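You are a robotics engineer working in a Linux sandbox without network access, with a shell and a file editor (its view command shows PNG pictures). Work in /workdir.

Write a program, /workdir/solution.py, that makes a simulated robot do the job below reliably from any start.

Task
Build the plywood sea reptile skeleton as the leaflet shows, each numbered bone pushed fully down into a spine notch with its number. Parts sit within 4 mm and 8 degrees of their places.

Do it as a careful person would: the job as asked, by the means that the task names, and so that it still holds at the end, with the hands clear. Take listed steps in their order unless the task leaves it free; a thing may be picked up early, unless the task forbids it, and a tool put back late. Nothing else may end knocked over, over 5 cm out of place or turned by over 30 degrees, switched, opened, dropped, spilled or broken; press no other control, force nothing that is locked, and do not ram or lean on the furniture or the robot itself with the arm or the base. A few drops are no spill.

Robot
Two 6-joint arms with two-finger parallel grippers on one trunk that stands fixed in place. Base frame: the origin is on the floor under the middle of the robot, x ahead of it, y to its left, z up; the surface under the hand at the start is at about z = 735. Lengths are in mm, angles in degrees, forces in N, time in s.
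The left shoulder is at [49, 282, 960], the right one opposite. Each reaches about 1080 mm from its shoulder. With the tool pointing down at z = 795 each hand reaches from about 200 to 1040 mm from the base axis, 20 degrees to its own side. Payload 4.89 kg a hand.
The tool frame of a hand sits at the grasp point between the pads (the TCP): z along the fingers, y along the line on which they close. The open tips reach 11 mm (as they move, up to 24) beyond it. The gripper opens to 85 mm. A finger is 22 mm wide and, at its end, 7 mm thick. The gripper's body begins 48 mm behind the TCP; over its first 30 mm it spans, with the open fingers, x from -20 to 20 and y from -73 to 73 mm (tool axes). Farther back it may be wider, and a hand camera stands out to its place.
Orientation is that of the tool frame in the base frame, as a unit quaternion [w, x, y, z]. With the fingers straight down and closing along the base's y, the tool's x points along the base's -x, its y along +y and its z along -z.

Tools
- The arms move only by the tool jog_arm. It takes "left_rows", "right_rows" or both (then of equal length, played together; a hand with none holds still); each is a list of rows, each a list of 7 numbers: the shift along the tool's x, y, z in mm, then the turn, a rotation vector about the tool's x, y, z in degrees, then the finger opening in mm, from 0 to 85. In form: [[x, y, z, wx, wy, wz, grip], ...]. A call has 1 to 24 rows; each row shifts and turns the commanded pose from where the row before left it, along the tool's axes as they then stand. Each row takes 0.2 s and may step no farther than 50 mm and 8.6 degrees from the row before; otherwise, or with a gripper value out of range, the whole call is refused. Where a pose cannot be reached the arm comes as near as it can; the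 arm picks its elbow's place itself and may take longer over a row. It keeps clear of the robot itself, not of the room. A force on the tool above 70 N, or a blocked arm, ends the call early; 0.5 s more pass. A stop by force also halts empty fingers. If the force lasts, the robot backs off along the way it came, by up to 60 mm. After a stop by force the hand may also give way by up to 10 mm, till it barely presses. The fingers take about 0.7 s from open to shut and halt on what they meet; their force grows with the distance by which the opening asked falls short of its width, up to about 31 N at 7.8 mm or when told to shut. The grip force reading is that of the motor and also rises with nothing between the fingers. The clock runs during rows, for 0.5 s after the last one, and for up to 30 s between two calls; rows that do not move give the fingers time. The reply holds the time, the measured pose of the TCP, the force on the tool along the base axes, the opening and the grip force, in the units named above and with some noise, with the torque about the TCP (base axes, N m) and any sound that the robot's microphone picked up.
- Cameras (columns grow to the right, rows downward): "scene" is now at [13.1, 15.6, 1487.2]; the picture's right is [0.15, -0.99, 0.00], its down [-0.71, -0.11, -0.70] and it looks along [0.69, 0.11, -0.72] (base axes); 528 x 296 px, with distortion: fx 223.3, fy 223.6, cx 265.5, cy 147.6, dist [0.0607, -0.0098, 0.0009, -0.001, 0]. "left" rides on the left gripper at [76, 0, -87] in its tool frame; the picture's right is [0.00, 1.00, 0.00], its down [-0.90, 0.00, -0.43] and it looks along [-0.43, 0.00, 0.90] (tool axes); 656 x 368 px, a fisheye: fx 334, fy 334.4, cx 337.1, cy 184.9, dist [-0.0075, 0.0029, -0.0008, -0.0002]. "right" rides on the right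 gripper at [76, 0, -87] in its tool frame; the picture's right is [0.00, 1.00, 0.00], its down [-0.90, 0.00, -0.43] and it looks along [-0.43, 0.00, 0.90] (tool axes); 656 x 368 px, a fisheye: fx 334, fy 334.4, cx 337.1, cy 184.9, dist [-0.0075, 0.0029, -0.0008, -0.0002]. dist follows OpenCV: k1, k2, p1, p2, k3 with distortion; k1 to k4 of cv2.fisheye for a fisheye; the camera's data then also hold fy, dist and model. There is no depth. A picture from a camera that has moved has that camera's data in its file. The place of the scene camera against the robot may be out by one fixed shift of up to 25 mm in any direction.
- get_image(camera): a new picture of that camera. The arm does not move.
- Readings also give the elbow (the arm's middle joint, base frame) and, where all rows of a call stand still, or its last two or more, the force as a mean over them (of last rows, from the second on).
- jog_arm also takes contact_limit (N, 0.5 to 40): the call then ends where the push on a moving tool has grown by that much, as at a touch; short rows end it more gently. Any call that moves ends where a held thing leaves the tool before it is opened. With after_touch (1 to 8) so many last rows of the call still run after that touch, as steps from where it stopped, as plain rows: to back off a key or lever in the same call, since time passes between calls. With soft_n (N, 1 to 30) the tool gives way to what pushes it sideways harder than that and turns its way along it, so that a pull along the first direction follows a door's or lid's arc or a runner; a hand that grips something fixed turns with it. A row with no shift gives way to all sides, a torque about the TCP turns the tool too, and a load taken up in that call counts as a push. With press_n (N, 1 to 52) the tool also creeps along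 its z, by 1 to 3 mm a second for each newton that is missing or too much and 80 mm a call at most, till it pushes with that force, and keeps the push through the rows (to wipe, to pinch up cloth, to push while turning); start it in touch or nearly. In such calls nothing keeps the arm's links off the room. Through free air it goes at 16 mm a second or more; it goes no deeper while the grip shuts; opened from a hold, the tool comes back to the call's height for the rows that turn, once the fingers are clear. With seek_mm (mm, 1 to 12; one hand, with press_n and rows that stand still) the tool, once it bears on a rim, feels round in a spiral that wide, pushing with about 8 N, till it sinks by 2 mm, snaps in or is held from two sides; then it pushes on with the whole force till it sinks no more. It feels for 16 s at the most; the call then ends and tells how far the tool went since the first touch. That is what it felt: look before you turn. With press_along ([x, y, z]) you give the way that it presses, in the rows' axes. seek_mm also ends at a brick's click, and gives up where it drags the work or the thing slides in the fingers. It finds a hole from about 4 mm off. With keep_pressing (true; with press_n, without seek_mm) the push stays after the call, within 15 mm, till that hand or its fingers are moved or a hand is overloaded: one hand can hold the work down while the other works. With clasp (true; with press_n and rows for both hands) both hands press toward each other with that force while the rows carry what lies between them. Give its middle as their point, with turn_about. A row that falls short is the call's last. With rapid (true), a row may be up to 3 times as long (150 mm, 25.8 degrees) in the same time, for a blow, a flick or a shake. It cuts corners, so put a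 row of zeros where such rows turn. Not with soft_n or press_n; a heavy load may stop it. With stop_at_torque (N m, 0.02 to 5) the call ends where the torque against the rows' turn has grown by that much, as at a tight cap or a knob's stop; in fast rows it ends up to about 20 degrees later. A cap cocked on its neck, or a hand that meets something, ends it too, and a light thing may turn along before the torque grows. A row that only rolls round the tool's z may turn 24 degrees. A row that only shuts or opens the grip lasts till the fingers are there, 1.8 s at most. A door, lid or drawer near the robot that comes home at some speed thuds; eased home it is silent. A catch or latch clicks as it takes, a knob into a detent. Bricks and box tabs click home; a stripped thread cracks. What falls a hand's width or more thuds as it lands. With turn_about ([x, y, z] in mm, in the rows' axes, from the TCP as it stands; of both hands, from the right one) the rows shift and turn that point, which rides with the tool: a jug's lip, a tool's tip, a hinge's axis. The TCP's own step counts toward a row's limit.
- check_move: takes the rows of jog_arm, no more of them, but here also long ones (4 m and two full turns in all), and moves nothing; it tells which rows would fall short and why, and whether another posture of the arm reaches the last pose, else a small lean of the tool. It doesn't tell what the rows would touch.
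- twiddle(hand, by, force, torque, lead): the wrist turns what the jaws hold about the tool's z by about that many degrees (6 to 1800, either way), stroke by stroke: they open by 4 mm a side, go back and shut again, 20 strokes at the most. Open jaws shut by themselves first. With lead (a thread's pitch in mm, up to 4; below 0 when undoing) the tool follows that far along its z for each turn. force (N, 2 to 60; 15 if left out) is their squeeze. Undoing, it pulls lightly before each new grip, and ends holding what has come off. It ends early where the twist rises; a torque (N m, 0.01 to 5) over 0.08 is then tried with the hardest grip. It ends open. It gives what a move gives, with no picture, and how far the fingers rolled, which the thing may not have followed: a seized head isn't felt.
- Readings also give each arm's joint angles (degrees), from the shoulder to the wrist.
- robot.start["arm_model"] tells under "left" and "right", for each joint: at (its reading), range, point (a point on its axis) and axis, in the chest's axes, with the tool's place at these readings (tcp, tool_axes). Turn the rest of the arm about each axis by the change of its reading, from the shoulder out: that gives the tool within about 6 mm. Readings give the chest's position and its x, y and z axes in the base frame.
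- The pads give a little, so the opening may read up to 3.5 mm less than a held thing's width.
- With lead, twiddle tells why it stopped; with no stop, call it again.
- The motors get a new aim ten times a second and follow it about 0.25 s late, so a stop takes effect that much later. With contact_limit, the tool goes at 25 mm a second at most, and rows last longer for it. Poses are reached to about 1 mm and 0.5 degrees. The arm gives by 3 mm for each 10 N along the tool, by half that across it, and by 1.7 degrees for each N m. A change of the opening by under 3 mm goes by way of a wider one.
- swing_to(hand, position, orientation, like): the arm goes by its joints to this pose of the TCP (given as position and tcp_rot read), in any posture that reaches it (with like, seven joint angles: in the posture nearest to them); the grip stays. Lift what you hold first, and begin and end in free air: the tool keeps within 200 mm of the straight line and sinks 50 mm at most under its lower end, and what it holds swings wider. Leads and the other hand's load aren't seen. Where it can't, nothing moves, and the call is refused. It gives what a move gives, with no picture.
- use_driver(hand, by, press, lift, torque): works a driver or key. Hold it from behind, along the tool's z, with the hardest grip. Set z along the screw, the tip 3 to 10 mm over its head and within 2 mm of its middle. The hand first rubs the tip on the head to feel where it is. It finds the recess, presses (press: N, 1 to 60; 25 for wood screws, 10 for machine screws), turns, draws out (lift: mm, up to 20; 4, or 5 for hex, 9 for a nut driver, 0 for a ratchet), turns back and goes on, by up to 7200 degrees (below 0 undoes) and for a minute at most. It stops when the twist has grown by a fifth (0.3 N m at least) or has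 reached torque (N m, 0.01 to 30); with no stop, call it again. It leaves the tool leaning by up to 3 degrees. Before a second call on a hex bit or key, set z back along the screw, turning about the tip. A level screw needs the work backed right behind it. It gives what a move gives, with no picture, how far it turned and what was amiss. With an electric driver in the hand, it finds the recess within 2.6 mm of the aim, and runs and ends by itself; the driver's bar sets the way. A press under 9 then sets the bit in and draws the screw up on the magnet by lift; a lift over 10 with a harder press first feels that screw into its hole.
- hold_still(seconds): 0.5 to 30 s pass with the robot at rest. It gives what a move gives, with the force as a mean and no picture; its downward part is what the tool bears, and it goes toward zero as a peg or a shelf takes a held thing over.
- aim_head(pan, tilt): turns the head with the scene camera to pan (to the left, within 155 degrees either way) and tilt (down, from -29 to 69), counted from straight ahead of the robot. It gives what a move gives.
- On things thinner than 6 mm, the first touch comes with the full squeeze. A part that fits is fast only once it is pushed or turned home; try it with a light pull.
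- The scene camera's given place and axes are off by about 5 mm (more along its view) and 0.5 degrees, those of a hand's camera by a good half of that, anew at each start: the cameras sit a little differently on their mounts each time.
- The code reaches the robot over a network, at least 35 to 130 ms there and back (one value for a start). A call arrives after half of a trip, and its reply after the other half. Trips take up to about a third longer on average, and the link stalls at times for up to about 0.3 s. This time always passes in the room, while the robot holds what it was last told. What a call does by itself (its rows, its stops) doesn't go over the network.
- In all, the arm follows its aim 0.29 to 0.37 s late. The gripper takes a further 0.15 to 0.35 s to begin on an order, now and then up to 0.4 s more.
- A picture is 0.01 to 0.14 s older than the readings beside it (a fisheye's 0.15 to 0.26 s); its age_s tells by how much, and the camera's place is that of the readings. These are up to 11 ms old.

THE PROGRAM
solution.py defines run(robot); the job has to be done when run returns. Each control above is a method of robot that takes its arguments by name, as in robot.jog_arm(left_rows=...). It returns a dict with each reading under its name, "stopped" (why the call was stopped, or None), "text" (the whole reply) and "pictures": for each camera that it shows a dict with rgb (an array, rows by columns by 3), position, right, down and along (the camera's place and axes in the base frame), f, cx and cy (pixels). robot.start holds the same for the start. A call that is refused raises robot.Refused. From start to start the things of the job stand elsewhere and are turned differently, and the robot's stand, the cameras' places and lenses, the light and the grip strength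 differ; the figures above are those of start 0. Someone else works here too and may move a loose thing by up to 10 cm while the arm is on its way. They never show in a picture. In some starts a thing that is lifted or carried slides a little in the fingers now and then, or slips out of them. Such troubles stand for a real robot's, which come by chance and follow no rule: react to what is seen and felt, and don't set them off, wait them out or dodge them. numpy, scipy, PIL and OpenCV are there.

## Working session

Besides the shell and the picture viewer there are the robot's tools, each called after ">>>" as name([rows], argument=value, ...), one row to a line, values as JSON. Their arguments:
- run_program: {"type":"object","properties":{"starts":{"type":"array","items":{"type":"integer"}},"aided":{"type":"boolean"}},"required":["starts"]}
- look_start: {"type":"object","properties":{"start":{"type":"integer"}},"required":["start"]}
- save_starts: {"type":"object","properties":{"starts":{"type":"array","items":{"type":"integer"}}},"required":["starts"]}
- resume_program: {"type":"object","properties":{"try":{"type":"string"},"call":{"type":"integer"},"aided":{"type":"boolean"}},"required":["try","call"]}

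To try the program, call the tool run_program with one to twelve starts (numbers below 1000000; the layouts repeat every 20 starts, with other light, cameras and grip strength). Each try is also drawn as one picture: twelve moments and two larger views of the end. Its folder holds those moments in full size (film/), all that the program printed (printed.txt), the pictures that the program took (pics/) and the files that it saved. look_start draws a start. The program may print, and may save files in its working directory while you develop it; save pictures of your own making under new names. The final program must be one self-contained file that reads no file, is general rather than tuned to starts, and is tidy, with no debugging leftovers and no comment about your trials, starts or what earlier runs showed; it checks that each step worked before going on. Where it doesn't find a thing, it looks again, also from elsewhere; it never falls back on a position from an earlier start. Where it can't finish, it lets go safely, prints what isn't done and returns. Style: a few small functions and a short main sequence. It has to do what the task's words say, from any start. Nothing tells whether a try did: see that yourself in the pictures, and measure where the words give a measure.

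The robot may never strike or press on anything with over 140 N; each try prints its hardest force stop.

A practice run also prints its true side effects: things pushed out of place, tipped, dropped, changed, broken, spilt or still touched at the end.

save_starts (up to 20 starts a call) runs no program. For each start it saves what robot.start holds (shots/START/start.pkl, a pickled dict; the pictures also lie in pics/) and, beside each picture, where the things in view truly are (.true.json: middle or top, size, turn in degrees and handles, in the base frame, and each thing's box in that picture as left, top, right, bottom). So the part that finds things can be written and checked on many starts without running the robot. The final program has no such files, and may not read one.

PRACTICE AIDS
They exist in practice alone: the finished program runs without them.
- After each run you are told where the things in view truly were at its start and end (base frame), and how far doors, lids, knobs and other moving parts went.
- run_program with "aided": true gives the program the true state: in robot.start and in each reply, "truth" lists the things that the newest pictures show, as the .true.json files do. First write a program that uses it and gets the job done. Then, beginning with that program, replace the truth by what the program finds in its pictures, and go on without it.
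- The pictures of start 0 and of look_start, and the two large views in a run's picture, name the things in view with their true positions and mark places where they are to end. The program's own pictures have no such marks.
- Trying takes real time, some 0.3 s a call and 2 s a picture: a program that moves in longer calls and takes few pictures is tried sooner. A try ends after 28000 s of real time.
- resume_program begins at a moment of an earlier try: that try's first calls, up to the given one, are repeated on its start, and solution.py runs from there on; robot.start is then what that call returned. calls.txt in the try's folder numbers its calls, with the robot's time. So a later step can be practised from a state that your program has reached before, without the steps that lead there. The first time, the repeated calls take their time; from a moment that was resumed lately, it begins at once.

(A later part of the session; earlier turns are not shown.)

```bash
cd /workdir; cat src/c_vision.py src/d_arm.py
```

```text
# ---------------------------------------------------------------- pictures, and fitting shapes to their edges

EDGE = 0.4
SURE = 0.5


def lookup(image, at):
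    flat = np.ascontiguousarray(at, np.float32).reshape(-1, 2)
    rows = np.pad(flat, ((0, -len(flat) % 1024), (0, 0))).reshape(-1, 1024, 2)
    found = cv2.remap(image, rows, None, cv2.INTER_LINEAR)
    return found.reshape(-1, *image.shape[2:])[:len(flat)].reshape(at.shape[:-1] + image.shape[2:])


class View:
    """A picture. Its camera stands at holder @ mount[0]; the mount is shared by all pictures of a camera."""

    def __init__(self, picture, holder, mount, blockers=()):
        self.data, self.holder, self.mount, self.blockers = picture, holder, mount, list(blockers)
        self.rgb = np.asarray(picture["rgb"])

    @cached_property
    def slopes(self):
        smooth = cv2.GaussianBlur(self.rgb.astype(np.float32), (0, 0), 0.7)
        light = np.sqrt(cv2.GaussianBlur(smooth.mean(2), (0, 0), 3) + 8)[..., None]
        return [cv2.Scharr(smooth, cv2.CV_32F, dx, 1 - dx) / 32 / light for dx in (1, 0)]

    @property
    def pose(self):
        return self.holder @ self.mount[0]

    def project(self, points):
        x, y, z = np.moveaxis(carry(inv(self.pose), points), -1, 0)
        k, r = self.data["dist"], np.hypot(x, y) + 1e-9
        a = np.arctan2(r, z)
        scale = a * (1 + a * a * (k[0] + a * a * (k[1] + a * a * (k[2] + a * a * k[3])))) / r
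        return np.stack([self.data["f"] * x * scale + self.data["cx"], self.data["fy"] * y * scale + self.data["cy"]], -1)

    def shows(self, points, scene=()):
        at = self.project(points)
        seen = ((at > 4) & (at < np.array(self.rgb.shape[1::-1]) - 5)).all(-1)
        seen &= norm(at - (self.data["cx"], self.data["cy"]), axis=-1) < 0.5 * self.rgb.shape[1]
        eye = self.pose[:3, 3]
        ray = points - eye
        for body in dict.fromkeys([*self.blockers, *scene]):
            middle = body.middle - eye
            along = np.clip(ray @ middle / (ray * ray).sum(1), 0, 1)
            near = seen & (norm(along[:, None] * ray - middle, axis=1) < body.shape.radius + 3)
            if near.any():
                seen[near] = ~body.hides(eye, points[near])
        return seen

    def visible_edges(self, body, scene=()):
        edges = moved_edges(body.pose, body.shape.edges)
        sight = unit(self.pose[:3, 3] - edges[:, 0])
        facing = np.einsum("nij,nj->ni", edges[:, 1:], sight)
        edges = edges[(facing[:, 1:].max(1) > 0.05) & (np.abs(facing[:, 0]) < 0.95)]
        return edges[self.shows(edges[:, 0], [body, *scene])]

    def across(self, edges):
        """Where the edge points appear, and the picture's direction across them."""
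        at = self.project(edges[:, 0])
        return at, unit(self.project(edges[:, 0] + edges[:, 1]) - at)[:, ::-1] * (1, -1)

    def sensitivity(self, points, normal):
        """Pixels across an edge for each mm that a point moves along x, y and z."""
        at = self.project(points)
        return np.column_stack([((self.project(points + 0.1 * e) - at) * normal).sum(1) * 10 for e in np.eye(3)])

    def peaks(self, at, normal, reach):
        """At each half pixel along the normals: how clear an edge peaks there (0 to 1), and its exact offset."""
        steps = np.arange(-reach - 0.5, reach + 0.6, 0.5)
        gx, gy = (lookup(slope, at[:, None] + steps[:, None] * normal[:, None]) for slope in self.slopes)
        power = ((gx * normal[:, None, :1] + gy * normal[:, None, 1:]) ** 2).sum(-1)
        strength = np.sqrt(power) * (power / ((gx * gx + gy * gy).sum(-1) + 1e-9)) ** 2
        left, mid, right = strength[:, :-2], strength[:, 1:-1], strength[:, 2:]
        between = np.clip((right - left) / np.maximum(2 * mid - left - right, 1e-6), -1, 1)
        return ((mid > left) & (mid >= right)) * mid ** 2 / (mid ** 2 + EDGE ** 2), steps[1:-1] + between / 4


def motion_rows(pull, points, about):
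    pull = pull @ about[:3, :3]
    return np.hstack([pull, np.radians(np.cross(carry(inv(about), points), pull))])


def coarse_step(rows, clear, spread):
    """The step that puts most edge points near peaks. rows turn a step into pixel offsets."""
    every = len(rows) // 900 + 1
    rows, clear = rows[::every], clear[::every]

    def score(steps, stage):
        blur = max(2.5 - 0.3 * stage, 1)
        near = np.max([np.exp(-0.125 * (k / blur) ** 2) * np.roll(clear, k, axis=1) for k in range(-12, 13)], axis=0)
        index = np.clip(np.round(2 * steps @ rows.T).astype(int) + near.shape[1] // 2, 0, near.shape[1] - 1)
        return near[np.arange(len(rows)), index].mean(1)

    return random_search(score, spread)


def fit(views, group, leeway, scene=(), about=None, mount_leeway=0.0):
    """Moves the first body of a rigid group (and the camera's mount) till its edges lie on those of the pictures.

    leeway is how far it may be off along and about its own axes, or those of about.
    Returns the share of its edges that match."""
    body, spread = group[0], np.maximum(np.concatenate([leeway, np.broadcast_to(mount_leeway, 6)]), 1e-4)
    about, total = body.pose @ shift(*body.shape.middle) if about is None else about, np.zeros(12)
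    for stage, reach in enumerate((25, 2, 1.5, 1.2, 1, 1, 1)):
        if stage < 2:
            pairs = [(view, np.vstack([view.visible_edges(member, [*scene, *group]) for member in group])) for view in views]
            pairs = [(view, moved_edges(inv(body.pose), edges)) for view, edges in pairs if len(edges) > 8]
            if not pairs:
                return 0.0
        found = []
        for view, local in pairs:
            edges = moved_edges(body.pose, local)
            at, normal = view.across(edges)
            pull = view.sensitivity(edges[:, 0], normal)
            rows = np.hstack([motion_rows(pull, edges[:, 0], about), -motion_rows(pull, edges[:, 0], view.pose)])
            found.append((rows, *view.peaks(at, normal, max(reach, 4))))
        rows, clear, offset = map(np.vstack, zip(*found))
        weight = clear * np.exp(-0.5 * (offset / reach) ** 2)
        offset, weight = offset[np.arange(len(rows)), weight.argmax(1)], weight.max(1)
        trust = weight / (reach * reach + 2 * offset ** 2)
        step = coarse_step(rows, clear, spread) if stage == 0 else np.linalg.solve(
            np.diag(spread ** -2) + rows.T @ (rows * trust[:, None]), rows.T @ (offset * trust) - total / spread ** 2)
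        total += step
        body.pose = twist(step[:6], about) @ body.pose
        if np.any(mount_leeway):
            views[0].mount[0] = views[0].mount[0] @ twist(step[6:])
    return weight.mean()


def find_patch(views, corners, coloured, guess, spread):
    """The pose of a flat rectangle of one colour. It is sought along x, along y and about z from the guess."""
    u, v = np.random.default_rng(0).uniform(-0.12, 1.12, (2, 500, 1))
    points = corners[0] + u * (corners[1] - corners[0]) + v * (corners[3] - corners[0])
    inside = np.where((np.abs(u - 0.5) < 0.5) & (np.abs(v - 0.5) < 0.5), 1, -1)[:, 0]
    votes = [(np.where(coloured(*np.moveaxis(view.rgb + 8.0, 2, 0)), 1, -1) * (view.rgb.max(2) > 35)).astype(np.float32)
             for view in views]

    def poses(steps):
        angle = np.radians(steps[:, 2:])
        return guess @ frames(steps * (1, 1, 0), np.cos(angle) * EX + np.sin(angle) * EY, EY)

    def score(steps, _):
        moved = carry(poses(steps), points)
        return sum(lookup(vote, view.project(moved)) @ inside for view, vote in zip(views, votes)) / len(points)

    return poses(random_search(score, np.array(spread))[None])[0]


# ---------------------------------------------------------------- finding a part wherever it lies

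def strange_edges(view, scene):
    """For each pixel: how far off the nearest edge is that the scene doesn't explain, and that edge's normal."""
    gx, gy = view.slopes
    xx, xy, yy = (gx * gx).sum(2), (gx * gy).sum(2), (gy * gy).sum(2)
    angle, power = np.arctan2(2 * xy, xx - yy) / 2, np.sqrt(xx + yy)
    normal, pixels = np.dstack([np.cos(angle), np.sin(angle)]), np.dstack(np.indices(power.shape)[::-1])
    ridge = (power > 0.8 * EDGE) & (power >= lookup(power, pixels + normal)) & (power > lookup(power, pixels - normal))
    known = np.zeros(power.shape, np.uint8)
    for body in scene:
        edges = view.visible_edges(body, scene)
        ends = np.stack([view.project(edges[:, 0] + s * edges[:, 1]) for s in (-2, 2)], 1)
        cv2.polylines(known, list(np.round(ends * 4).astype(np.int32)), False, 1, 2, shift=2)
    distance, nearest = distance_transform_edt(~ridge | (known > 0), return_indices=True)
    return distance.astype(np.float32), normal[tuple(nearest)]


def edge_cloud(views, scene, low, high):
    """The points in a box at which strange edges of several pictures meet: position, tangent and certainty."""
    maps = [strange_edges(view, scene) for view in views]
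    directions = unit(np.random.default_rng(0).normal(size=(400, 3))).astype(np.float32)
    layer, cloud = np.mgrid[low[0]:high[0]:2, low[1]:high[1]:2, 0:1].reshape(3, -1).T, [np.zeros((0, 7))]
    for z in np.arange(low[2], high[2], 2):
        points, hits = layer + z * EZ, []
        for view, (distance, _) in zip(views, maps):
            reach = 0.4 + 1.2 * view.data["f"] / norm(points - view.pose[:3, 3], axis=1)
            hits.append(lookup(FAR - distance, view.project(points)) > FAR - reach)
        chosen = np.sum(hits, axis=0) >= 3
        chosen[chosen] = np.min([body.distance(points[chosen]) for body in scene], axis=0) > 1.5
        if not chosen.any():
            continue
        points, seen = points[chosen], np.array([view.shows(points[chosen], scene) for view in views])
        planes = np.stack([unit(view.sensitivity(points, lookup(normal, view.project(points))))
                           for view, (_, normal) in zip(views, maps)], 1).astype(np.float32)
        hits = (np.array(hits)[:, chosen] & seen).T
        support = sum(hit[:, None] * np.exp(-(plane @ directions.T / 0.15) ** 2) for hit, plane in zip(hits.T, planes.swapaxes(0, 1)))
        weight = hits * np.exp(-(np.einsum("nvi,ni->nv", planes, directions[support.argmax(1)]) / 0.2) ** 2)
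        spreads, axes = np.linalg.eigh(np.einsum("nv,nvi,nvj->nij", weight, planes, planes))
        certainty = (weight.sum(1) - 1.5) / np.maximum(seen.sum(0) - 1, 4)
        cloud.append(np.column_stack([points, axes[..., 0], certainty])[(certainty > 0.25) & (spreads[:, 1] > 0.08)])
    return np.vstack(cloud)


def pair_frames(edges, first, second):
    """For pairs of edge points: a frame that the pair fixes, and numbers that describe the pair in that frame."""
    line = edges[second, :3] - edges[first, :3]
    a, b = (edges[k, 3:6] * np.sign((edges[k, 3:6] * line).sum(1, keepdims=True) + 1e-9) for k in (first, second))
    poses = frames(edges[first, :3] + line / 2, line, a)
    a, b = (np.einsum("ni,nij->nj", tangent, poses[:, :3, :3]) for tangent in (a, b))
    useful = (a[:, 1] > 0.5) & (a[:, 0] > 0.05) & (norm(line, axis=1) > 12)
    return poses[useful], np.column_stack([norm(line, axis=1), 14 * a[:, :2], 14 * b])[useful]


def likely_poses(shape, cloud, scene):
    """Distinct poses that put many of the shape's edges on the cloud and keep it out of the scene, best first."""
    random, model, tree = np.random.default_rng(0), shape.edges[:, :2].reshape(-1, 6), cKDTree(cloud[:, :3])
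    firsts = random.choice(len(cloud), 4000, p=cloud[:, 6] ** 3 / (cloud[:, 6] ** 3).sum())
    seconds = [random.choice(near) for near in tree.query_ball_point(cloud[firsts, :3], min(1.6 * shape.radius, 150))]
    there, wanted = pair_frames(cloud, firsts, np.array(seconds))
    here, known = pair_frames(model, *random.integers(len(model), size=(2, 60000)))
    poses = (there[:, None] @ inv(here)[cKDTree(known).query(wanted, 24)[1]]).reshape(-1, 4, 4)
    for count, keep in ((12, 6000), (50, 1200), (200, 500)):
        sample = model[random.choice(len(model), count)]
        distance, nearest = tree.query(carry(poses, sample[:, :3]), distance_upper_bound=5)
        match = np.vstack([cloud, np.zeros(7)])[nearest]
        parallel = (sample[:, 3:] @ poses[:, :3, :3].swapaxes(1, 2) * match[..., 3:6]).sum(-1) ** 4
        score = (np.sqrt(match[..., 6]) * parallel * np.exp(-(distance / 3) ** 2)).mean(1)
        poses = poses[np.argsort(-score)[:keep]]
    taken = []
    for pose in poses:
        points = carry(pose, shape.points)
        if all(other.query(points)[0].mean() > 2 for other in taken) and -5 < gaps(shape, pose, scene)[0] < 6:
            taken.append(cKDTree(points))
            yield pose


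# ---------------------------------------------------------------- the hands

CAMERA = shift(76.3, 0, -86.6) @ turn(EY, -25.5) @ frame((0, 0, 0), EY, -EX, EZ)
WRIST = Shape([tube(45, (-145, 0, 0), (45, 0, 0)), tube(45, (-100, -45, 0), (-100, 175, 0))], gap=25)
FOREARM = Shape([tube(50, (0, 0, 0), (440, 0, 0))], gap=25)
ROLL = 145


class Trouble(Exception):
    """A step did not work out."""


def gripper(opening, camera=True):
    return gripper_shape(round(np.clip(opening, 0, 85) / 2), camera)


@lru_cache(None)
def gripper_shape(h, camera):
    """The gripper with its fingers h from the middle, and its camera, in the tool frame."""
    tip = tip_reach(2 * h)
    prisms = [box((-20, 20), (-42, 42), (-80, -48)), box((-42, 42), (-45, 45), (-290, -80)), box((-66, -42), (-22, 22), (-165, -100))]
    prisms += [box((42, 100), (-25, 25), (-135, -80))] * camera
    for s in (1, -1):
        prisms += [Prism([(s * y, z) for y, z in outline], width, ACROSS) for width, outline in (
            (22, [(h, tip), (h + 7, tip), (h + 7, tip - 38), (h, tip - 38)]),
            (15, [(h + 7, tip - 5), (h + 12, tip - 5), (h + 13.5, tip - 40), (h + 7, tip - 40)]),
            (30, [(h + 1, tip - 38), (h + 14, tip - 39), (h + 31, tip - 46), (66 + h / 6, -68), (66, -92), (8, -92)]),
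            (39, [(h + 1, tip - 62), (h + 18, tip - 62), (28, -85), (6, -85)]))]
    return Shape(prisms, gap=8)


def sight_pose(point, yaw, tilt, distance):
    """The tool's pose for looking at a point along this heading, tilted so far from straight down."""
    line = shift(*point) @ turn(EZ, yaw) @ turn(EY, -tilt) @ shift(z=distance)
    return line @ turn(EY, 15) @ DOWN @ shift(*-CAMERA[:3, 3])


class Hand(Body):
    def __init__(self, robot, side):
        super().__init__(None, np.eye(4))
        self.robot, self.side, self.sign = robot, side, 1 if side == "left" else -1
        self.shoulder = robot.start["arm_model"][side]["point"][0] + np.array(robot.start["chest position"])
        self.mount, self.opening, self.other = [CAMERA], 85.0, None
        self.load, self.span, self.grip = None, 0, None
        self.note(robot.start)

    def limbs(self, poses):
        """For a stack of tool poses: the poses of wrist and forearm, and the last joint's turn (180 if out of reach)."""
        joint = carry(poses, (0, 0, -242)) - self.shoulder
        swing = np.arctan2(joint[:, 1:2], joint[:, :1]) + self.sign * np.arcsin(134 / np.maximum(norm(joint[:, :2], axis=1), 134))[:, None]
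        out, side = np.cos(swing) * EX + np.sin(swing) * EY, np.cos(swing) * EY - np.sin(swing) * EX
        link = np.cross(poses[:, :3, 2], side)
        end = joint - 100 * unit(link) + self.sign * 127 * side
        radius, height = (end * out).sum(1, keepdims=True), end[:, 2:]
        stretch = np.hypot(radius, height)
        rise = np.arctan2(height, radius) + np.arccos(np.minimum((425 ** 2 - 392 ** 2 + stretch ** 2) / (850 * stretch), 1))
        elbow = 425 * (np.cos(rise) * out + np.sin(rise) * EZ)
        roll = np.degrees(np.arccos(np.clip(-(poses[:, :3, 0] * unit(link)).sum(1), -1, 1)))
        within = (stretch[:, 0] < 810) & (stretch[:, 0] > 170) & (norm(link, axis=1) > 0.4) & (np.minimum(joint, end)[:, 0] > 60)
        return (frames(self.shoulder + joint, link, self.sign * side), frames(self.shoulder + end, elbow - end, side),
                np.where(within, roll, 180))

    def bodies(self, pose=None):
        """The gripper, the wrist and the forearm, as they are or at another pose."""
        pose = self.pose if pose is None else pose
        wrist, forearm, _ = self.limbs(pose[None])
        return [Body(self.shape, pose), Body(WRIST, wrist[0]), Body(FOREARM, forearm[0])]

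    def raised(self, pose, height):
        """A pose lifted to this height, and drawn toward the shoulder as far as the arm's reach demands."""
        inward = unit((self.shoulder - pose[:3, 3]) * (1, 1, 0))
        poses = np.array([shift(*(d * inward + (height - pose[2, 3]) * EZ)) @ pose for d in range(0, 200, 10)])
        return poses[(self.limbs(poses)[2] < ROLL).argmax()]

    def path(self, waypoints, stride):
        """The poses on the way through the waypoints, with a halt at each. The wrist turns the way that keeps it off its stops."""
        middle, poses = turn(EZ, -20 * self.sign) @ DOWN, []
        stops = [np.concatenate([pose[:3, 3], rotvec(pose @ middle.T)]) for pose in (self.pose, *waypoints)]
        for a, b in zip(stops, stops[1:]):
            count = int(np.ceil(max(norm((b - a)[:3]) / stride, norm((b - a)[3:]) / 8, 1)))
            poses += poses[-1:] + [twist(at) @ middle for at in np.linspace(a, b, count + 1)[1:]]
        return np.array(poses)

    def note(self, reply):
        """Takes in a reply's readings, and notices when the load has left the fingers."""
        w, *axis = reply[self.side + "_tcp_rot"]
        self.local = frame(reply[self.side + "_position"], *Rotation.from_quat([*axis, w]).as_matrix().T)
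        self.width = reply[self.side + "_width"]
        self.shape = gripper(self.width)
        if self.load and (self.width < self.span - 2.5 or "left the tool" in (reply.get("stopped") or "")):
            part, self.load = self.load, None
            part.attach(None)
            part.lost = True
            raise Trouble(f"the {part.kind.name} slipped out of the {self.side} hand")

    def move(self, *waypoints, stride=None, **options):
        """Goes straight from one waypoint to the next. Returns why it stopped early, if it did."""
        poses = self.path(waypoints, stride or (30 if self.load else 45))
        steps = inv(np.concatenate([[self.pose], poses[:-1]])) @ poses
        rows = [[*step[:3, 3].tolist(), *rotvec(step).tolist(), float(self.opening)] for step in steps]
        for first in range(0, len(rows), 24):
            reply = self.robot.jog_arm(**{self.side + "_rows": rows[first:first + 24]}, **options)
            self.note(reply)
            if reply["stopped"]:
                return reply["stopped"]
        return None

    def creep(self, goal, way, distances):
        """Nears a goal along a line till it touches something. The arm moves in small jumps, so each stage mends
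        only part of its sideways error."""
        for k, distance in enumerate(distances):
            target = shift(*(-distance * way)) @ goal
            error, gain = target[:3, 3] - self.pose[:3, 3], max(1 / (k + 1), 0.4)
            step = shift(*(gain * error + (1 - gain) * (error @ way) * way))
            if self.move(step @ self.pose @ turn(rotvec(inv(self.pose) @ target), gain), contact_limit=4):
                return False
        return True

    def set_opening(self, opening):
        if opening != self.opening:
            self.opening = opening
            self.note(self.robot.jog_arm(**{self.side + "_rows": [[0, 0, 0, 0, 0, 0, float(opening)]]}))

    def picture(self):
        picture = self.robot.get_image(camera=self.side)["pictures"][self.side]
        axes = np.column_stack([picture["right"], picture["down"], picture["along"]]) @ CAMERA[:3, :3].T
        self.local = frame(self.pose[:3, 3], *Rotation.from_matrix(axes).as_matrix().T)
        return View(picture, self.pose, self.mount, [Body(gripper(self.width, camera=False), self.pose), *self.other.bodies()])
```

```bash
cd /workdir; cat src/e_cell.py src/f_task.py
```

```text
# ---------------------------------------------------------------- the work cell: moving about and keeping track of things

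SURVEY = [  # for the left hand: the place on the tray, and the heading, tilt and distance of the look at it
    (-130, 340, 0, 15, 300), (-70, 340, 0, 45, 280), (-130, 340, 60, 35, 280), (-130, 250, -90, 25, 280), (-100, 100, -45, 40, 280),
    (-100, 100, 0, 0, 280), (-330, 100, -90, 20, 300), (-360, 280, 0, -5, 300), (-330, 150, 50, 25, 300)]
RING = [(0, 5, 250), (-60, 25, 250), (-120, 25, 250), (-95, 50, 270), (-45, 55, 270), (0, 35, 250), (0, 60, 290), (45, 55, 270),
        (95, 50, 270), (120, 25, 250), (60, 25, 250)]


class Cell:
    def __init__(self, robot):
        self.robot, self.hands = robot, (Hand(robot, "left"), Hand(robot, "right"))
        self.hands[0].other, self.hands[1].other = self.hands[::-1]
        self.tray = Body(TRAY, shift(800, 0, TABLE_LEVEL + 9))
        self.fixtures, self.parts = [Body(TABLE, np.eye(4), self.tray)], []

    def scene(self, *without):
        """The things whose place is known, but for these and all that sits on them."""
        things = self.fixtures + self.parts
        without += tuple(thing for thing in things if thing.lost)
        return [thing for thing in things if not any(thing.sits_on(other) for other in without)]

    def room(self, hand, poses, things, opening=None):
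        """For each tool pose: the gap that the arm and its load keep from the things, negative if out of reach."""
        poses = np.reshape(poses, (-1, 4, 4))
        wrist, forearm, roll = hand.limbs(poses)
        least, within = np.full(len(poses), -FAR), roll < ROLL
        moving = [(gripper(opening) if opening else hand.shape, poses), (WRIST, wrist), (FOREARM, forearm)]
        moving += [(hand.load.shape, poses @ hand.load.local)] if hand.load else []
        least[within] = np.min([gaps(shape, stack[within], things) for shape, stack in moving], axis=0)
        return least

    def route(self, hand, target):
        """The lowest way to a pose that keeps clear of everything, as waypoints. None if there is none."""
        things = self.scene(hand) + hand.other.bodies()
        at_start, at_end = self.room(hand, [hand.pose, target], things)
        heights = np.arange(max(hand.pose[2, 3], target[2, 3]), 1170, 25)
        routes = [[target]] + [[hand.raised(hand.pose, z), hand.raised(target, z), target] for z in heights]
        for margin, route in product((13, 5), routes if at_end > 1 else ()):
            poses = hand.path(route, margin + 2)
            leaving, coming = (norm(poses[:, :3, 3] - end[:3, 3], axis=1) < 40 for end in (hand.pose, target))
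            needed = np.min([np.where(leaving, at_start - 1, margin), np.where(coming, at_end - 1, margin)], axis=0).clip(None, margin)
            if all((self.room(hand, poses[k::4], things) >= needed[k::4]).all() for k in range(min(4, len(poses)))):
                return route
        return None

    def travel(self, hand, target):
        route = self.route(hand, target)
        if not route and not hand.other.load:
            self.park(hand.other)
            route = self.route(hand, target)
        if not route:
            raise Trouble(f"the {hand.side} hand finds no clear way")
        stopped = hand.move(*route)
        if stopped or norm(hand.pose[:3, 3] - target[:3, 3]) > 8:
            raise Trouble(f"the {hand.side} hand did not arrive: {stopped}")

    def park(self, hand):
        target = shift(430, hand.sign * 450, 1060) @ DOWN
        route = norm(hand.pose[:3, 3] - target[:3, 3]) > 10 and self.route(hand, target)
        if route:
            hand.move(*route)

    def aim(self, hand, point, sights, shun=()):
        """Brings a hand's camera to the first of these sights of a point that it can take up."""
        for sight in sights:
            pose = sight_pose(point, *sight)
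            route = self.room(hand, pose, self.scene() + hand.other.bodies() + list(shun), 85)[0] > 20 and self.route(hand, pose)
            if route and not hand.move(*route):
                hand.set_opening(85)
                return True
        return False

    def look(self, *hands):
        reply = self.robot.hold_still(seconds=0.5)
        for hand in self.hands:
            hand.note(reply)
        return [hand.picture() for hand in hands]

    def look_round(self, point, sights, enough):
        """Pictures of a point from several sides, by the nearer hand and, if those are not enough, by the other."""
        views, left = [], list(sights)
        for hand in sorted(self.hands, key=lambda hand: norm(hand.shoulder - point)):
            if len(views) < enough:
                self.park(hand.other)
                for sight in list(left):
                    if self.aim(hand, point, [sight, (*sight[:2], sight[2] + 70)]):
                        views += self.look(hand)
                        left.remove(sight)
        return views

    def find_tray(self):
        """Finds the tray by its green felt and its holders, and the leaflet that stands behind it."""
        self.fixtures.append(self.tray)
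        for kind, x, y in RACK:
            self.fixtures.append(Body(rails(kind), shift(x, y) @ ACROSS, self.tray))
            self.parts.append(Part(kind, shift(x, y, -kind.shape.low[2]) @ ACROSS, self.tray))
        views = []
        for x, y in ((640, 230), (560, 330), (720, 180)):
            for hand in self.hands:
                self.travel(hand, sight_pose((x, hand.sign * y, TABLE_LEVEL), 0, 12, 470))
                views += self.look(hand)
            self.tray.pose = find_patch(views, FELT, lambda r, g, b: (g > 1.04 * r) & (b < 1.2 * g), self.tray.pose, (90, 90, 6))
            if fit(views, self.scene()[1:], (8, 8, 3, 0.1, 0.1, 1)) > 0.42:
                break
        else:
            raise Trouble("the tray of parts is not to be seen")
        page = find_patch(views, PAGE_FOOT, lambda r, g, b: (b > 0.8 * r) & (r > 0.9 * g), self.tray.pose @ shift(85, 0, -9), (20, 40, 4))
        self.fixtures.append(Body(LEAFLET, page))
        return views

    def calibrate(self, hand):
        """Looks over the hand's half of the table, and learns from the tray how the camera sits on its mount."""
        views, rack = [], [thing for thing in self.scene() if thing.sits_on(self.tray) and thing.shape is not TABLE]
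        self.park(hand.other)
        for x, y, yaw, tilt, distance in SURVEY:
            sights = [(hand.sign * yaw, tilt + more, distance) for more in (0, 15, 30)]
            if self.aim(hand, carry(self.tray.pose, (x, hand.sign * y, 0)), sights):
                views += self.look(hand)
        if fit(views, rack, (3, 3, 2, 0.1, 0.1, 0.4), self.scene(), mount_leeway=(3, 3, 4, 0.3, 0.3, 0.3)) < SURE:
            raise Trouble(f"the {hand.side} camera's pictures don't match the tray")
        return views

    def recognise(self, part, views, cloud):
        """Tries the poses that the cloud suggests for a lost part, and keeps the one that matches the pictures best."""
        scene, rated = self.scene(), []
        cloud = cloud[np.min([thing.distance(cloud[:, :3]) for thing in scene], axis=0) > 1.5]
        for pose in islice(likely_poses(part.shape, cloud, scene), 8) if len(cloud) > 15 else ():
            trial = Body(part.shape, pose)
            rated.append((fit(views, [trial], (1.5, 1.5, 1.5, 3, 3, 3), scene), trial.pose))
        share, pose = max(rated, key=lambda pair: pair[0], default=(0, None))
        if share > 0.35:
            part.pose = pose
        part.lost = share < SURE

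    def locate(self, part):
        """Looks for a lost part where it is likeliest, then farther and farther over the table."""
        spots = carry(self.tray.pose, list(product((-420, -250, -80, 90), (-480, -290, -100, 100, 290, 480), (10,))))
        spots = [np.append(part.middle[:2], spots[0, 2])] + sorted(spots, key=lambda spot: norm(spot - part.middle))
        reach = 110 + part.shape.radius
        for spot in spots:
            for _ in range(2):
                views = self.look_round(spot, RING, 7)
                top = 200 if any(other.placed for other in self.parts if other.kind is SPINE) else 100
                self.recognise(part, views, edge_cloud(views, self.scene(), spot - (reach, reach, 16), spot + (reach, reach, top)))
                if not part.lost and norm((part.middle - spot)[:2]) < 70:
                    return
                if part.lost:
                    break
                spot, part.lost = np.append(part.middle[:2], spot[2]), True
        raise Trouble(f"the {part.kind.name} is nowhere to be seen")

    def survey(self):
        """Finds everything that the job needs."""
        views = self.find_tray()
        for hand in self.hands:
            views += self.calibrate(hand)
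        plinth, skull = (Part(kind, self.tray.pose @ shift(-250), lost=True) for kind in (PLINTH, SKULL))
        self.parts = [plinth, *self.parts, skull]
        cloud = edge_cloud(views, self.scene(), self.tray.pose[:3, 3] - (540, 580, 6), self.tray.pose[:3, 3] + (230, 580, 30))
        self.recognise(plinth, views, cloud)
        self.recognise(skull, views, cloud)
        skull.lost = True

    def confirm(self, part, views, leeway=(1.5, 1.5, 2.5, 2, 2, 2)):
        """Measures a part anew. One that isn't seen is lost; one that is off its seat is no longer placed."""
        before = part.pose
        part.lost = fit(views, [part], leeway, self.scene()) < 0.4
        if part.lost:
            part.pose = before
        if part.placed and not (part.kind is PLINTH and self.load_of(part)) and (part.lost or not part.seated()):
            for other in [other for other in self.parts if other.sits_on(part)]:
                other.placed, other.lost = False, other.lost or part.lost
                other.attach(None)

    def load_of(self, bearer):
        return [part for part in self.parts if part.parent is bearer and part.placed]

    def inspect(self):
        """Looks the model over from several sides."""
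        plinth = self.parts[0]
        if plinth.placed and not plinth.lost:
            views = self.look_round(carry(plinth.pose, (0, 0, 90)), [(yaw, 55, 290) for yaw in (-70, -35, 0, 35, 70)], 4)
            for part in self.parts:
                if part.placed and not plinth.lost:
                    self.confirm(part, views)


# ---------------------------------------------------------------- planning a part's move

GAPE = 10
Plan = namedtuple("Plan", "hand grip span way_out bearer seat")


def approach(tool):
    """The tool's poses on its way to a grip, the farthest first."""
    return np.array([tool @ shift(z=-d) for d in np.linspace(45 + lean(tool), 0, 6)])


def obstacles(cell, part):
    """What a hand at work on a part must keep off. Its finger tips may touch what things lie on."""
    return [Body(thing.shape, shift(z=-3) @ thing.pose) if thing.shape in (TRAY, TABLE, PLINTH.shape) else thing
            for thing in cell.scene(part)]


def way_out(cell, hand, part, grip, span):
    """The shift that gets a part free with this grip. None if the hand can't take it so."""
    tool, things = part.pose @ grip, obstacles(cell, part)
    if (gaps(gripper(span + 1), tool, [part])[0] < -0.7 or gaps(gripper(span + GAPE), approach(tool), [part]).min() < 1.5
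            or any(cell.room(hand, pose, things, span + GAPE)[0] < 1.5 for pose in approach(tool)[::-1])):
        return None
    for way in (EZ, part.pose[:3, 2], unit(0.2 * EZ - tool[:3, 2] * (1, 1, 0.01))):
        steps = np.array([shift(*(d * way)) for d in range(0, 140, 4)])
        free = gaps(part.shape, steps @ part.pose, cell.scene(part))
        steps = steps[:(free > 15).argmax() + 1]
        if (free.max() > 15 and free[:len(steps)].min() > min(free[0], 1) - 1.2
                and cell.room(hand, steps @ tool, things, span).min() > 1):
            return steps[-1]
    return None


def reachable(hand, part, grip, bearer, places, most_lean):
    """The places to which the arm reaches with this grip, the handiest first."""
    tools = bearer.pose @ places @ grip
    roll = np.maximum(hand.limbs(tools)[2], hand.limbs(shift(z=45) @ tools)[2])
    order = np.argsort(roll + norm(tools[:, :3, 3] - part.middle, axis=1))
    return places[order[((roll < ROLL - 10) & (lean(tools) < most_lean))[order]]]


def first_clear(cell, hand, part, grip, span, bearer, places):
    """The first of these places where the hand has room to put the part and to leave."""
    things = obstacles(cell, part)
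    for place in places[:12]:
        tool = bearer.pose @ place @ grip
        if cell.room(hand, [*approach(tool), shift(z=15) @ tool, shift(z=35) @ tool], things, span + GAPE).min() > 3.5:
            return place
    return None


def free_seats(cell, part):
    """What bears a part in the model, and its seats there that are still free."""
    bearer = cell.tray if part.kind is PLINTH else cell.parts[0] if part.kind in (STAND, SPINE) else cell.parts[3]
    taken = [other.local[:3, 3] for other in cell.load_of(bearer)]
    return bearer, np.array([seat for seat in seats(part.kind) if all(norm(seat[:3, 3] - there) > 10 for there in taken)])


def bench(cell, part, attitudes, drop=0):
    """Free places on the felt behind the plinth, where a part can be set down in one of these attitudes."""
    places = np.array([shift(-75, y, drop - carry(attitude, part.shape.points)[:, 2].min()) @ turn(EZ, yaw) @ attitude
                       @ shift(*-part.shape.middle * (1, 0, 0))
                       for y in range(-195, 196, 65) for yaw in range(0, 360, 45) for attitude in attitudes])
    others = [thing for thing in cell.scene(part) if thing.shape not in (TRAY, TABLE)]
    return places[gaps(part.shape, cell.tray.pose @ places, others) >= FAR]


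def upright_bench(cell, part):
    """The places on the bench where a part stands so that a hand can take it on to its seat."""
    bearer, free = free_seats(cell, part)
    places, (grips, _, costs) = bench(cell, part, [np.eye(4)]), part.kind.grips
    useful = np.zeros(len(places), bool)
    for hand, grip in product(cell.hands, grips[costs < 1]):
        if not bearer.lost and not bearer.sits_on(cell.parts[0]) or len(reachable(hand, part, grip, bearer, free, 10)):
            useful |= hand.limbs(shift(z=55) @ cell.tray.pose @ places @ grip)[2] < ROLL - 20
    return places[useful]


def grip_options(cell, part):
    """The hands and grips that may serve to pick a part up, the best first."""
    (grips, spans, costs), options = part.kind.grips, []
    tools = part.pose @ grips
    tips = np.stack([carry(tools, (0, 0, 0)) + x * tools[:, :3, 0] + s * (spans[:, None] / 2 + 9) * tools[:, :3, 1]
                     + tip_reach(spans)[:, None] * tools[:, :3, 2] for x in (-11, 11) for s in (-1, 1)], 1)
    clear = (lean(tools) < 63) & (np.min([thing.distance(tips) for thing in obstacles(cell, part)], axis=(0, 2)) > 1)
    chance = np.random.default_rng(part.tries).uniform(0, 0.3 * part.tries, len(grips))
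    for hand in cell.hands:
        roll = hand.limbs(tools)[2]
        rank = costs + chance + roll / 200 + lean(tools) / 40 + norm(part.middle - hand.shoulder) / 400
        options += [(rank[k], hand, k) for k in np.flatnonzero(clear & (roll < ROLL))]
    return [option[1:] for option in sorted(options, key=lambda option: option[0])]


def plan_move(cell, part, aside=False):
    """Plans a part's next move: to its seat with a firm grip, else upright onto the bench for a better grip,
    else to its seat with any grip, else flat onto the bench."""
    (grips, spans, costs), options = part.kind.grips, grip_options(cell, part)
    exit_with = lru_cache(None)(lambda hand, k: way_out(cell, hand, part, grips[k], spans[k]))
    choices = [(1, 10, lambda: free_seats(cell, part)), (9, 63, lambda: (cell.tray, upright_bench(cell, part))),
               (9, 100, lambda: free_seats(cell, part)),
               (9, 63, lambda: (cell.tray, bench(cell, part, [turn(EX, 90), turn(EX, -90)], drop=9)))]
    for most_cost, most_lean, destination in choices[1:2] if aside else choices:
        bearer, places = destination()
        for hand, k in options if len(places) else ():
            near = reachable(hand, part, grips[k], bearer, places, most_lean) if costs[k] < most_cost else ()
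            if len(near) and exit_with(hand, k) is not None:
                seat = first_clear(cell, hand, part, grips[k], spans[k], bearer, near)
                if seat is not None:
                    return Plan(hand, grips[k], spans[k], exit_with(hand, k), bearer, seat)
    raise Trouble(f"no hand can get at the {part.kind.name}")


# ---------------------------------------------------------------- moving a part

def check_load(cell, hand, views):
    """Measures how the part sits in the fingers: it may have slid or turned there."""
    part, pads = hand.load, hand.pose @ shift(z=18)
    if fit(views, [part], (1.5, 0.7, 3, 1, 3, 1), cell.scene(), about=pads) < 0.4:
        part.local = inv(hand.grip)
        if fit(views, [part], (4, 1, 5, 4, 10, 4), cell.scene(), about=pads) < 0.4:
            part.local = inv(hand.grip)
            raise Trouble(f"the {part.kind.name} sits askew in the fingers")


def pick(cell, part, plan):
    hand = plan.hand
    cell.travel(hand, approach(part.pose @ plan.grip)[0])
    hand.set_opening(plan.span + GAPE)
    cell.confirm(part, cell.look(hand), (1, 1, 0.7, 1, 1, 1))
    if part.lost:
        raise Trouble(f"the {part.kind.name} is not where it was")
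    tool = part.pose @ plan.grip
    hand.move(tool @ shift(z=-30))
    hand.creep(tool, tool[:3, 2], (16, 7, 0))
    if norm(hand.pose[:3, 3] - tool[:3, 3]) < 6:
        hand.set_opening(0)
    if hand.opening or abs(hand.width - plan.span) > 3:
        hand.set_opening(plan.span + GAPE)
        hand.move(approach(tool)[0])
        part.lost = True
        raise Trouble(f"the {hand.side} hand got no grip on the {part.kind.name}")
    part.attach(hand)
    part.local = shift(y=-(part.local @ plan.grip)[1, 3]) @ part.local
    hand.load, hand.span, hand.grip = part, hand.width, inv(part.local)
    hand.move(plan.way_out @ hand.pose, stride=12)
    check_load(cell, hand, cell.look(hand))


def carry_low(cell, hand, hover):
    """Takes the load low over the felt to the side of the model, so that it travels little above it."""
    part = hand.load
    low = shift(z=cell.tray.pose[2, 3] + 25 - carry(hover @ part.local, part.shape.points)[:, 2].min()) @ hover
    spots = [shift(*carry(turn(EZ, angle), (radius, 0, 0))) @ low for radius in (120, 160) for angle in range(0, 360, 30)]
    for spot in sorted(spots, key=lambda spot: norm(spot[:3, 3] - hand.pose[:3, 3]) + 2 * norm(spot[:3, 3] - low[:3, 3])):
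        x, y, _ = carry(inv(cell.tray.pose) @ spot @ part.local, part.shape.middle)
        if -200 < x < 0 and abs(y) < 230 and cell.room(hand, [spot, spot + (hover - low)], cell.scene(hand)).min() > 20:
            return cell.travel(hand, spot)


def measure(cell, hand, bearer, watchers):
    views = cell.look(*watchers)
    if bearer is not cell.tray:
        before, stands = bearer.pose, cell.load_of(bearer) if bearer.kind is PLINTH else []
        if fit(views, [bearer, *stands], (1.5, 1.5, 1.5, 0.7, 1, 0.6), cell.scene()) < 0.4:
            bearer.pose = before
            raise Trouble(f"the {bearer.kind.name} is not where it was")
    check_load(cell, hand, views)


def lower(cell, hand, bearer, seat, watchers):
    """Lets the load down onto its seat, lining it up anew before each opening. Tells whether it went in."""
    part, gates = hand.load, (2,) if bearer is cell.tray else hand.load.kind.gates
    measure(cell, hand, bearer, watchers)
    rest = bearer.pose
    for gate, stop in zip(gates, [gate + 3 for gate in gates[1:]] + [-1.5 if bearer is cell.tray else 0.5]):
        goal, down = bearer.pose @ seat @ inv(part.local), -bearer.pose[:3, 2]
        hand.creep(goal, down, (gate + 3, gate + 2))
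        for _ in range(2):
            height = (goal[:3, 3] - hand.pose[:3, 3]) @ down
            if hand.creep(goal, down, np.linspace(height, stop, 4)[1:]):
                break
        if bearer is cell.tray:
            return True
        measure(cell, hand, bearer, watchers)
        if (rest @ seat - bearer.pose @ seat)[2, 3] > 2.5:
            bearer.pose = rest
            return False
    return (inv(bearer.pose @ seat) @ part.pose)[2, 3] < gates[-1] - 3.5


def put(cell, hand, bearer, seat):
    """Carries the load to a seat and lets it go there, while the other hand's camera watches from the side."""
    part, top = hand.load, 0 if bearer is cell.tray else hand.load.kind.gates[0]

    def hover():
        return bearer.pose @ shift(z=top + 12) @ seat @ inv(part.local)

    if top:
        carry_low(cell, hand, hover())
    sights = [(hand.sign * yaw, tilt, distance) for yaw in (20, 40, 60, 85) for tilt in (58, 45) for distance in (280, 330)]
    shun = hand.bodies(hover()) + hand.bodies(shift(z=-top - 12) @ hover()) + hand.bodies(shift(z=70) @ hover())
    target = carry(bearer.pose @ seat, part.shape.middle * (0, 0, top == 0))
    watchers = [hand, hand.other] if cell.aim(hand.other, target, sights, shun) else [hand]
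    cell.travel(hand, hover())
    for _ in range(4):
        if lower(cell, hand, bearer, seat, watchers):
            break
        hand.move(shift(z=top + 6 - (inv(bearer.pose @ seat) @ part.pose)[2, 3]) @ hand.pose, stride=8)
    else:
        raise Trouble(f"the {part.kind.name} does not go in")
    hand.load = None
    hand.set_opening(hand.span + GAPE)
    part.attach(bearer)
    part.local, part.placed = seat, bool(top) or part.kind is PLINTH
    hand.move(hand.pose @ shift(z=-20), stride=10)
    hand.move(hand.pose @ shift(z=-25 - lean(hand.pose)))
    views = cell.look(*watchers)
    if top:
        cell.confirm(bearer, views, (1.5, 1.5, 1, 0.7, 0.7, 0.6))
    cell.confirm(part, views)


def move_part(cell, part, aside=False):
    part.tries += 1
    plan = plan_move(cell, part, aside)
    pick(cell, part, plan)
    put(cell, plan.hand, plan.bearer, plan.seat)


def set_down(cell, hand):
    """Gets rid of a load: on the bench if that can be done, else by opening the fingers."""
    part = hand.load
    with suppress(Trouble):
        for places in (bench(cell, part, [np.eye(4)]), bench(cell, part, [turn(EX, 90), turn(EX, -90)], drop=9)):
            near = reachable(hand, part, inv(part.local), cell.tray, places, 63)
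            seat = first_clear(cell, hand, part, inv(part.local), hand.span, cell.tray, near)
            if seat is not None:
                return put(cell, hand, cell.tray, seat)
    if hand.load:
        hand.load, part.lost = None, True
        hand.set_opening(hand.span + GAPE)
        part.attach(None)


# ---------------------------------------------------------------- the job

MOST_TRIES = 9
BUILDING_SITE = Shape([box((-330, -120), (-240, 280), (-9, 60))], gap=30)


def next_part(cell):
    """The first part in the leaflet's order that can go in now. One that gives much trouble waits for the others."""
    for stage in (cell.parts[:1], cell.parts[1:3], cell.parts[3:4], cell.parts[4:]):
        missing = [part for part in stage if not part.placed]
        if missing:
            return min((part for part in missing if part.tries < MOST_TRIES), key=lambda part: part.tries // 5, default=None)
    return None


def take_step(cell):
    """Does the next thing that is due. Returns False when nothing is left that can be done."""
    for part in cell.parts:
        if part.lost and part.tries < MOST_TRIES:
            tries, part.tries = part.tries, MOST_TRIES
            cell.locate(part)
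            part.tries = tries
            if part.placed:
                cell.inspect()
    part, skull = next_part(cell), cell.parts[-1]
    if part is None:
        cell.inspect()
        return next_part(cell) is not None
    in_the_way = not skull.placed and gaps(BUILDING_SITE, cell.tray.pose, [skull])[0] < 5
    if in_the_way and part is not skull and skull.tries < 3:
        move_part(cell, skull, aside=True)
    else:
        move_part(cell, part)
    return True


def build(cell):
    shaken = False
    for _ in range(90):
        try:
            if shaken:
                cell.inspect()
            shaken = False
            if not take_step(cell):
                return
        except Trouble as trouble:
            print("Trouble:", trouble)
            shaken = not shaken
            for hand in cell.hands:
                if hand.load:
                    set_down(cell, hand)


def run(robot):
    cell = Cell(robot)
    try:
        cell.survey()
        build(cell)
    except (Trouble, robot.Refused) as trouble:
        print("Trouble:", trouble)
    for hand in cell.hands:
        if hand.load:
            set_down(cell, hand)
        cell.park(hand)
    missing = [part.kind.name for part in cell.parts if not part.placed]
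    print("Not in place: " + ", ".join(missing) if missing else "The skeleton is built.")
```

```bash
cd /workdir; cat dev/vis.py dev/rec.py dev/t24.py; ls runs; ls runs/012_start3 | head -20; ps aux | grep python | head
```

```text
import sys,pickle,time,glob,json,os; sys.path.insert(0,'/workdir/dev')
from cam import save,bright,grid,load
for f_ in sorted(glob.glob('/workdir/src/*.py')): exec(compile(open(f_).read(),f_,'exec'))
np.set_printoptions(suppress=True,precision=2,linewidth=190)
def p6(M): return np.r_[M[:3, 3], rotvec(M)]
def rundir(run): return sorted(glob.glob(f'/workdir/runs/{run}'))[-1]
def replies(run):
    f=open(rundir(run)+'/replies.pkl','rb'); out=[]
    while True:
        try: out.append(pickle.load(f))
        except Exception: return out
def unpack(r): return dict(r,pictures={k:dict(P,rgb=cv2.imdecode(P['rgb'],1)) for k,P in r['pictures'].items()})
class Fake:
    def __init__(s,start): s.start=s.last=start
    def get_image(s,camera): return s.r
def allviews(run,lo=0,hi=1e9):
    """{call number: view}, cell"""
    Rp=replies(run); rb=Fake(Rp[0][2]); cell=Cell(rb); L,R=cell.hands; out={}
    for i,(n,kw,r) in enumerate(Rp):
        if i>hi: break
        if 'left_position' in r and i>lo-4: L.note(r); R.note(r)
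        if n=='get_image' and kw['camera']!='scene' and i>=lo:
            rb.r=unpack(r); h=L if kw['camera']=='left' else R; v=h.picture(); v.side=h.side; v.truth=r.get('truth'); out[i]=v
    return out,cell
def nearest(v,e,reach):
    at,n=v.across(e); c,o=v.peaks(at,n,4); w=c*np.exp(-.5*(o/reach)**2); return o[np.arange(len(o)),w.argmax(1)],w.max(1),n
def overlay(v,bodies,scene=(),k=2,flip=True,crop=True,g=0.6,pad=15):
    im=cv2.resize(bright(v.rgb,g),None,fx=k,fy=k,interpolation=cv2.INTER_CUBIC); A=[]
    for b in bodies:
        e=v.visible_edges(b,list(scene)+list(bodies))
        if len(e)==0: continue
        o,w,n=nearest(v,e,1.0); at=(v.project(e[:,0])+0.5)*k-0.5; A.append(at)
        for p,ww in zip(at,w): cv2.circle(im,tuple(int(x) for x in np.round(p)),0 if k<3 else 1,(0,255,0) if ww>0.3 else (255,0,0),-1)
    if crop and A:
        A=np.vstack(A); l=np.maximum(A.min(0)-pad*k,0).astype(int); h=(A.max(0)+pad*k).astype(int); im=im[l[1]:h[1],l[0]:h[0]]
    return im[::-1,::-1] if flip else im
def sheet(ims,out='/workdir/v/a.png',W=1600):
    rows=[];cur=[];w=0
    for im in ims:
        im=im[:,:W]
        if w+im.shape[1]>W and cur: rows.append(cur);cur=[];w=0
        cur.append(im);w+=im.shape[1]
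    rows.append(cur); out_=[]
    for r in rows:
        H=max(i.shape[0] for i in r); x=np.hstack([np.pad(i,((0,H-i.shape[0]),(0,0),(0,0))) for i in r]); out_.append(np.pad(x,((0,0),(0,W-x.shape[1]),(0,0))))
    save(out,np.vstack(out_))
def rect(v,o,a,b,ar,br,res):
    u=np.arange(ar[0],ar[1],res); w=np.arange(br[0],br[1],res)
    X=np.asarray(o,float)+u[None,:,None]*np.asarray(a,float)+w[:,None,None]*np.asarray(b,float)
    m=v.project(X).astype(np.float32)
    return cv2.remap(v.rgb,m[...,0],m[...,1],cv2.INTER_CUBIC)
def hit(v,uv,z):
    from cam import rays
    P=dict(v.data); M=v.pose; P.update(position=M[:3,3],right=M[:3,0],down=M[:3,1],along=M[:3,2]); d=rays(P,uv)
    return M[:3,3]+d*((z-M[2,3])/d[...,2])[...,None]
def raw(v,k=1,g=0.7): return cv2.resize(bright(v.rgb,g),None,fx=k,fy=k,interpolation=cv2.INTER_CUBIC if k>1 else cv2.INTER_AREA)[::-1,::-1]
def old_setup(run):
    V,cell=allviews(run,0,63); ks=sorted(V); it=iter(ks)
    cell.travel=lambda *a:None; cell.park=lambda *a:None; cell.aim=lambda *a:True; cell.look=lambda *h:[V[next(it)]]
    return V,cell


# ======================= dev only
import pickle as _pk, time as _time
np.set_printoptions(suppress=True, precision=2, linewidth=200)
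_LOG = [None]
def log(*a):
    if _LOG[0] is None: _LOG[0] = open('log.txt', 'w')
    print(f'[{_REC.n:3d} {_REC.t:5.0f}]', *a, file=_LOG[0], flush=True)
def p6(M): return np.r_[M[:3, 3], rotvec(M)]
class _Rec:
    n = 0; t = 0; truth = None
    def bind(s, robot):
        s.robot, s.start, s.Refused, s.f = robot, robot.start, robot.Refused, open('replies.pkl', 'wb')
        s.keep('start', {}, robot.start); return s
    def keep(s, name, kw, r):
        s.t = r.get('time', s.t); s.truth = r.get('truth', s.truth)
        q = dict(r); q['pictures'] = {k: dict(P, rgb=cv2.imencode('.jpg', np.asarray(P['rgb']), [1, 97, cv2.IMWRITE_JPEG_SAMPLING_FACTOR, cv2.IMWRITE_JPEG_SAMPLING_FACTOR_444])[1]) for k, P in (r.get('pictures') or {}).items()}
        _pk.dump((name, kw, q), s.f); s.f.flush()
    def __getattr__(s, name):
        def call(*a, **kw):
            r = getattr(s.robot, name)(*a, **kw); s.n += 1; s.keep(name, kw, r)
            if r.get('stopped') and 'as much as was asked' not in r['stopped']: log('STOP', r['stopped'][:150])
            return r
        return call
_REC = _Rec()
_run = run
def run(robot):
    try: _run(_REC.bind(robot))
    except Exception:
        import traceback; log(traceback.format_exc()); print(traceback.format_exc()[-600:])
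from vis import *
ims=[]
for run in ('012_start3','012_start27','012_start34'):
    V,cell=old_setup(run); t=time.time(); views=cell.find_tray(); print(p6(cell.tray.pose),p6(inv(cell.tray.pose)@cell.fixtures[-1].pose),time.time()-t)
    for h in cell.hands: views+=cell.calibrate(h); print(p6(inv(CAMERA)@h.mount[0]),time.time()-t)
    o=cell.tray.pose[:3,3]; cloud=edge_cloud(views,cell.scene(),o-(540,580,6),o+(230,580,30)); print(cloud.shape,time.time()-t)
    im=np.zeros((390,585,3),np.uint8)
    for p in cloud[np.argsort(cloud[:,6])]: im[int((o[0]+230-p[0])/2),int((o[1]+580-p[1])/2)]=(255,min(255,int(p[6]*400)),0) if p[6]>.4 else (0,90,255)
    ims+=[im,overlay(views[1],[cell.fixtures[-1]],k=1,crop=False)]
    for kind in (PLINTH,SKULL):
        p=Part(kind,np.eye(4),lost=True); cell.parts.append(p); cell.recognise(p,views,cloud); print(kind.name,p.lost,p6(p.pose),time.time()-t)
sheet(ims,W=1250)
002_start1
003_start16
004_start16
005_start16
006_start0
006_start3
006_start5
006_start9
007_start0
007_start22
007_start27
007_start31
007_start34
007_start38
007_start5
008_start3
009_start27
009_start3
009_start38
009_start9
010_start3
010_start9
011_start27
011_start3
011_start38
011_start9
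012_start27
012_start3
012_start34
013_start1
calls.txt
film
film.png
log.txt
pics
printed.txt
replies.pkl
solution.py
agent     3766  0.0  0.0   4320  2692 ?        S    21:23   0:00 grep python
```

```bash
cd /workdir; sed -i 's/python3 "\$@"/python3 -u "$@"/' py; cat py; cd dev; time T=200 ../py t24.py; echo rc=$?
```

```text
#!/bin/bash
ulimit -d 3200000; exec timeout ${T:-500} python3 -u "$@"
[747.17 -38.97 743.49   0.22  -0.06   1.02] [69.62  5.64 -9.   -0.   -0.    0.21] 9.218852043151855
[-0.38  1.95  2.24 -0.1   0.07 -0.35] 19.556345462799072
[-0.01 -1.79 -5.42  0.14 -0.08  0.01] 30.60600209236145
rc=124
real	3m20.032s
user	3m21.350s
sys	0m40.654s
```

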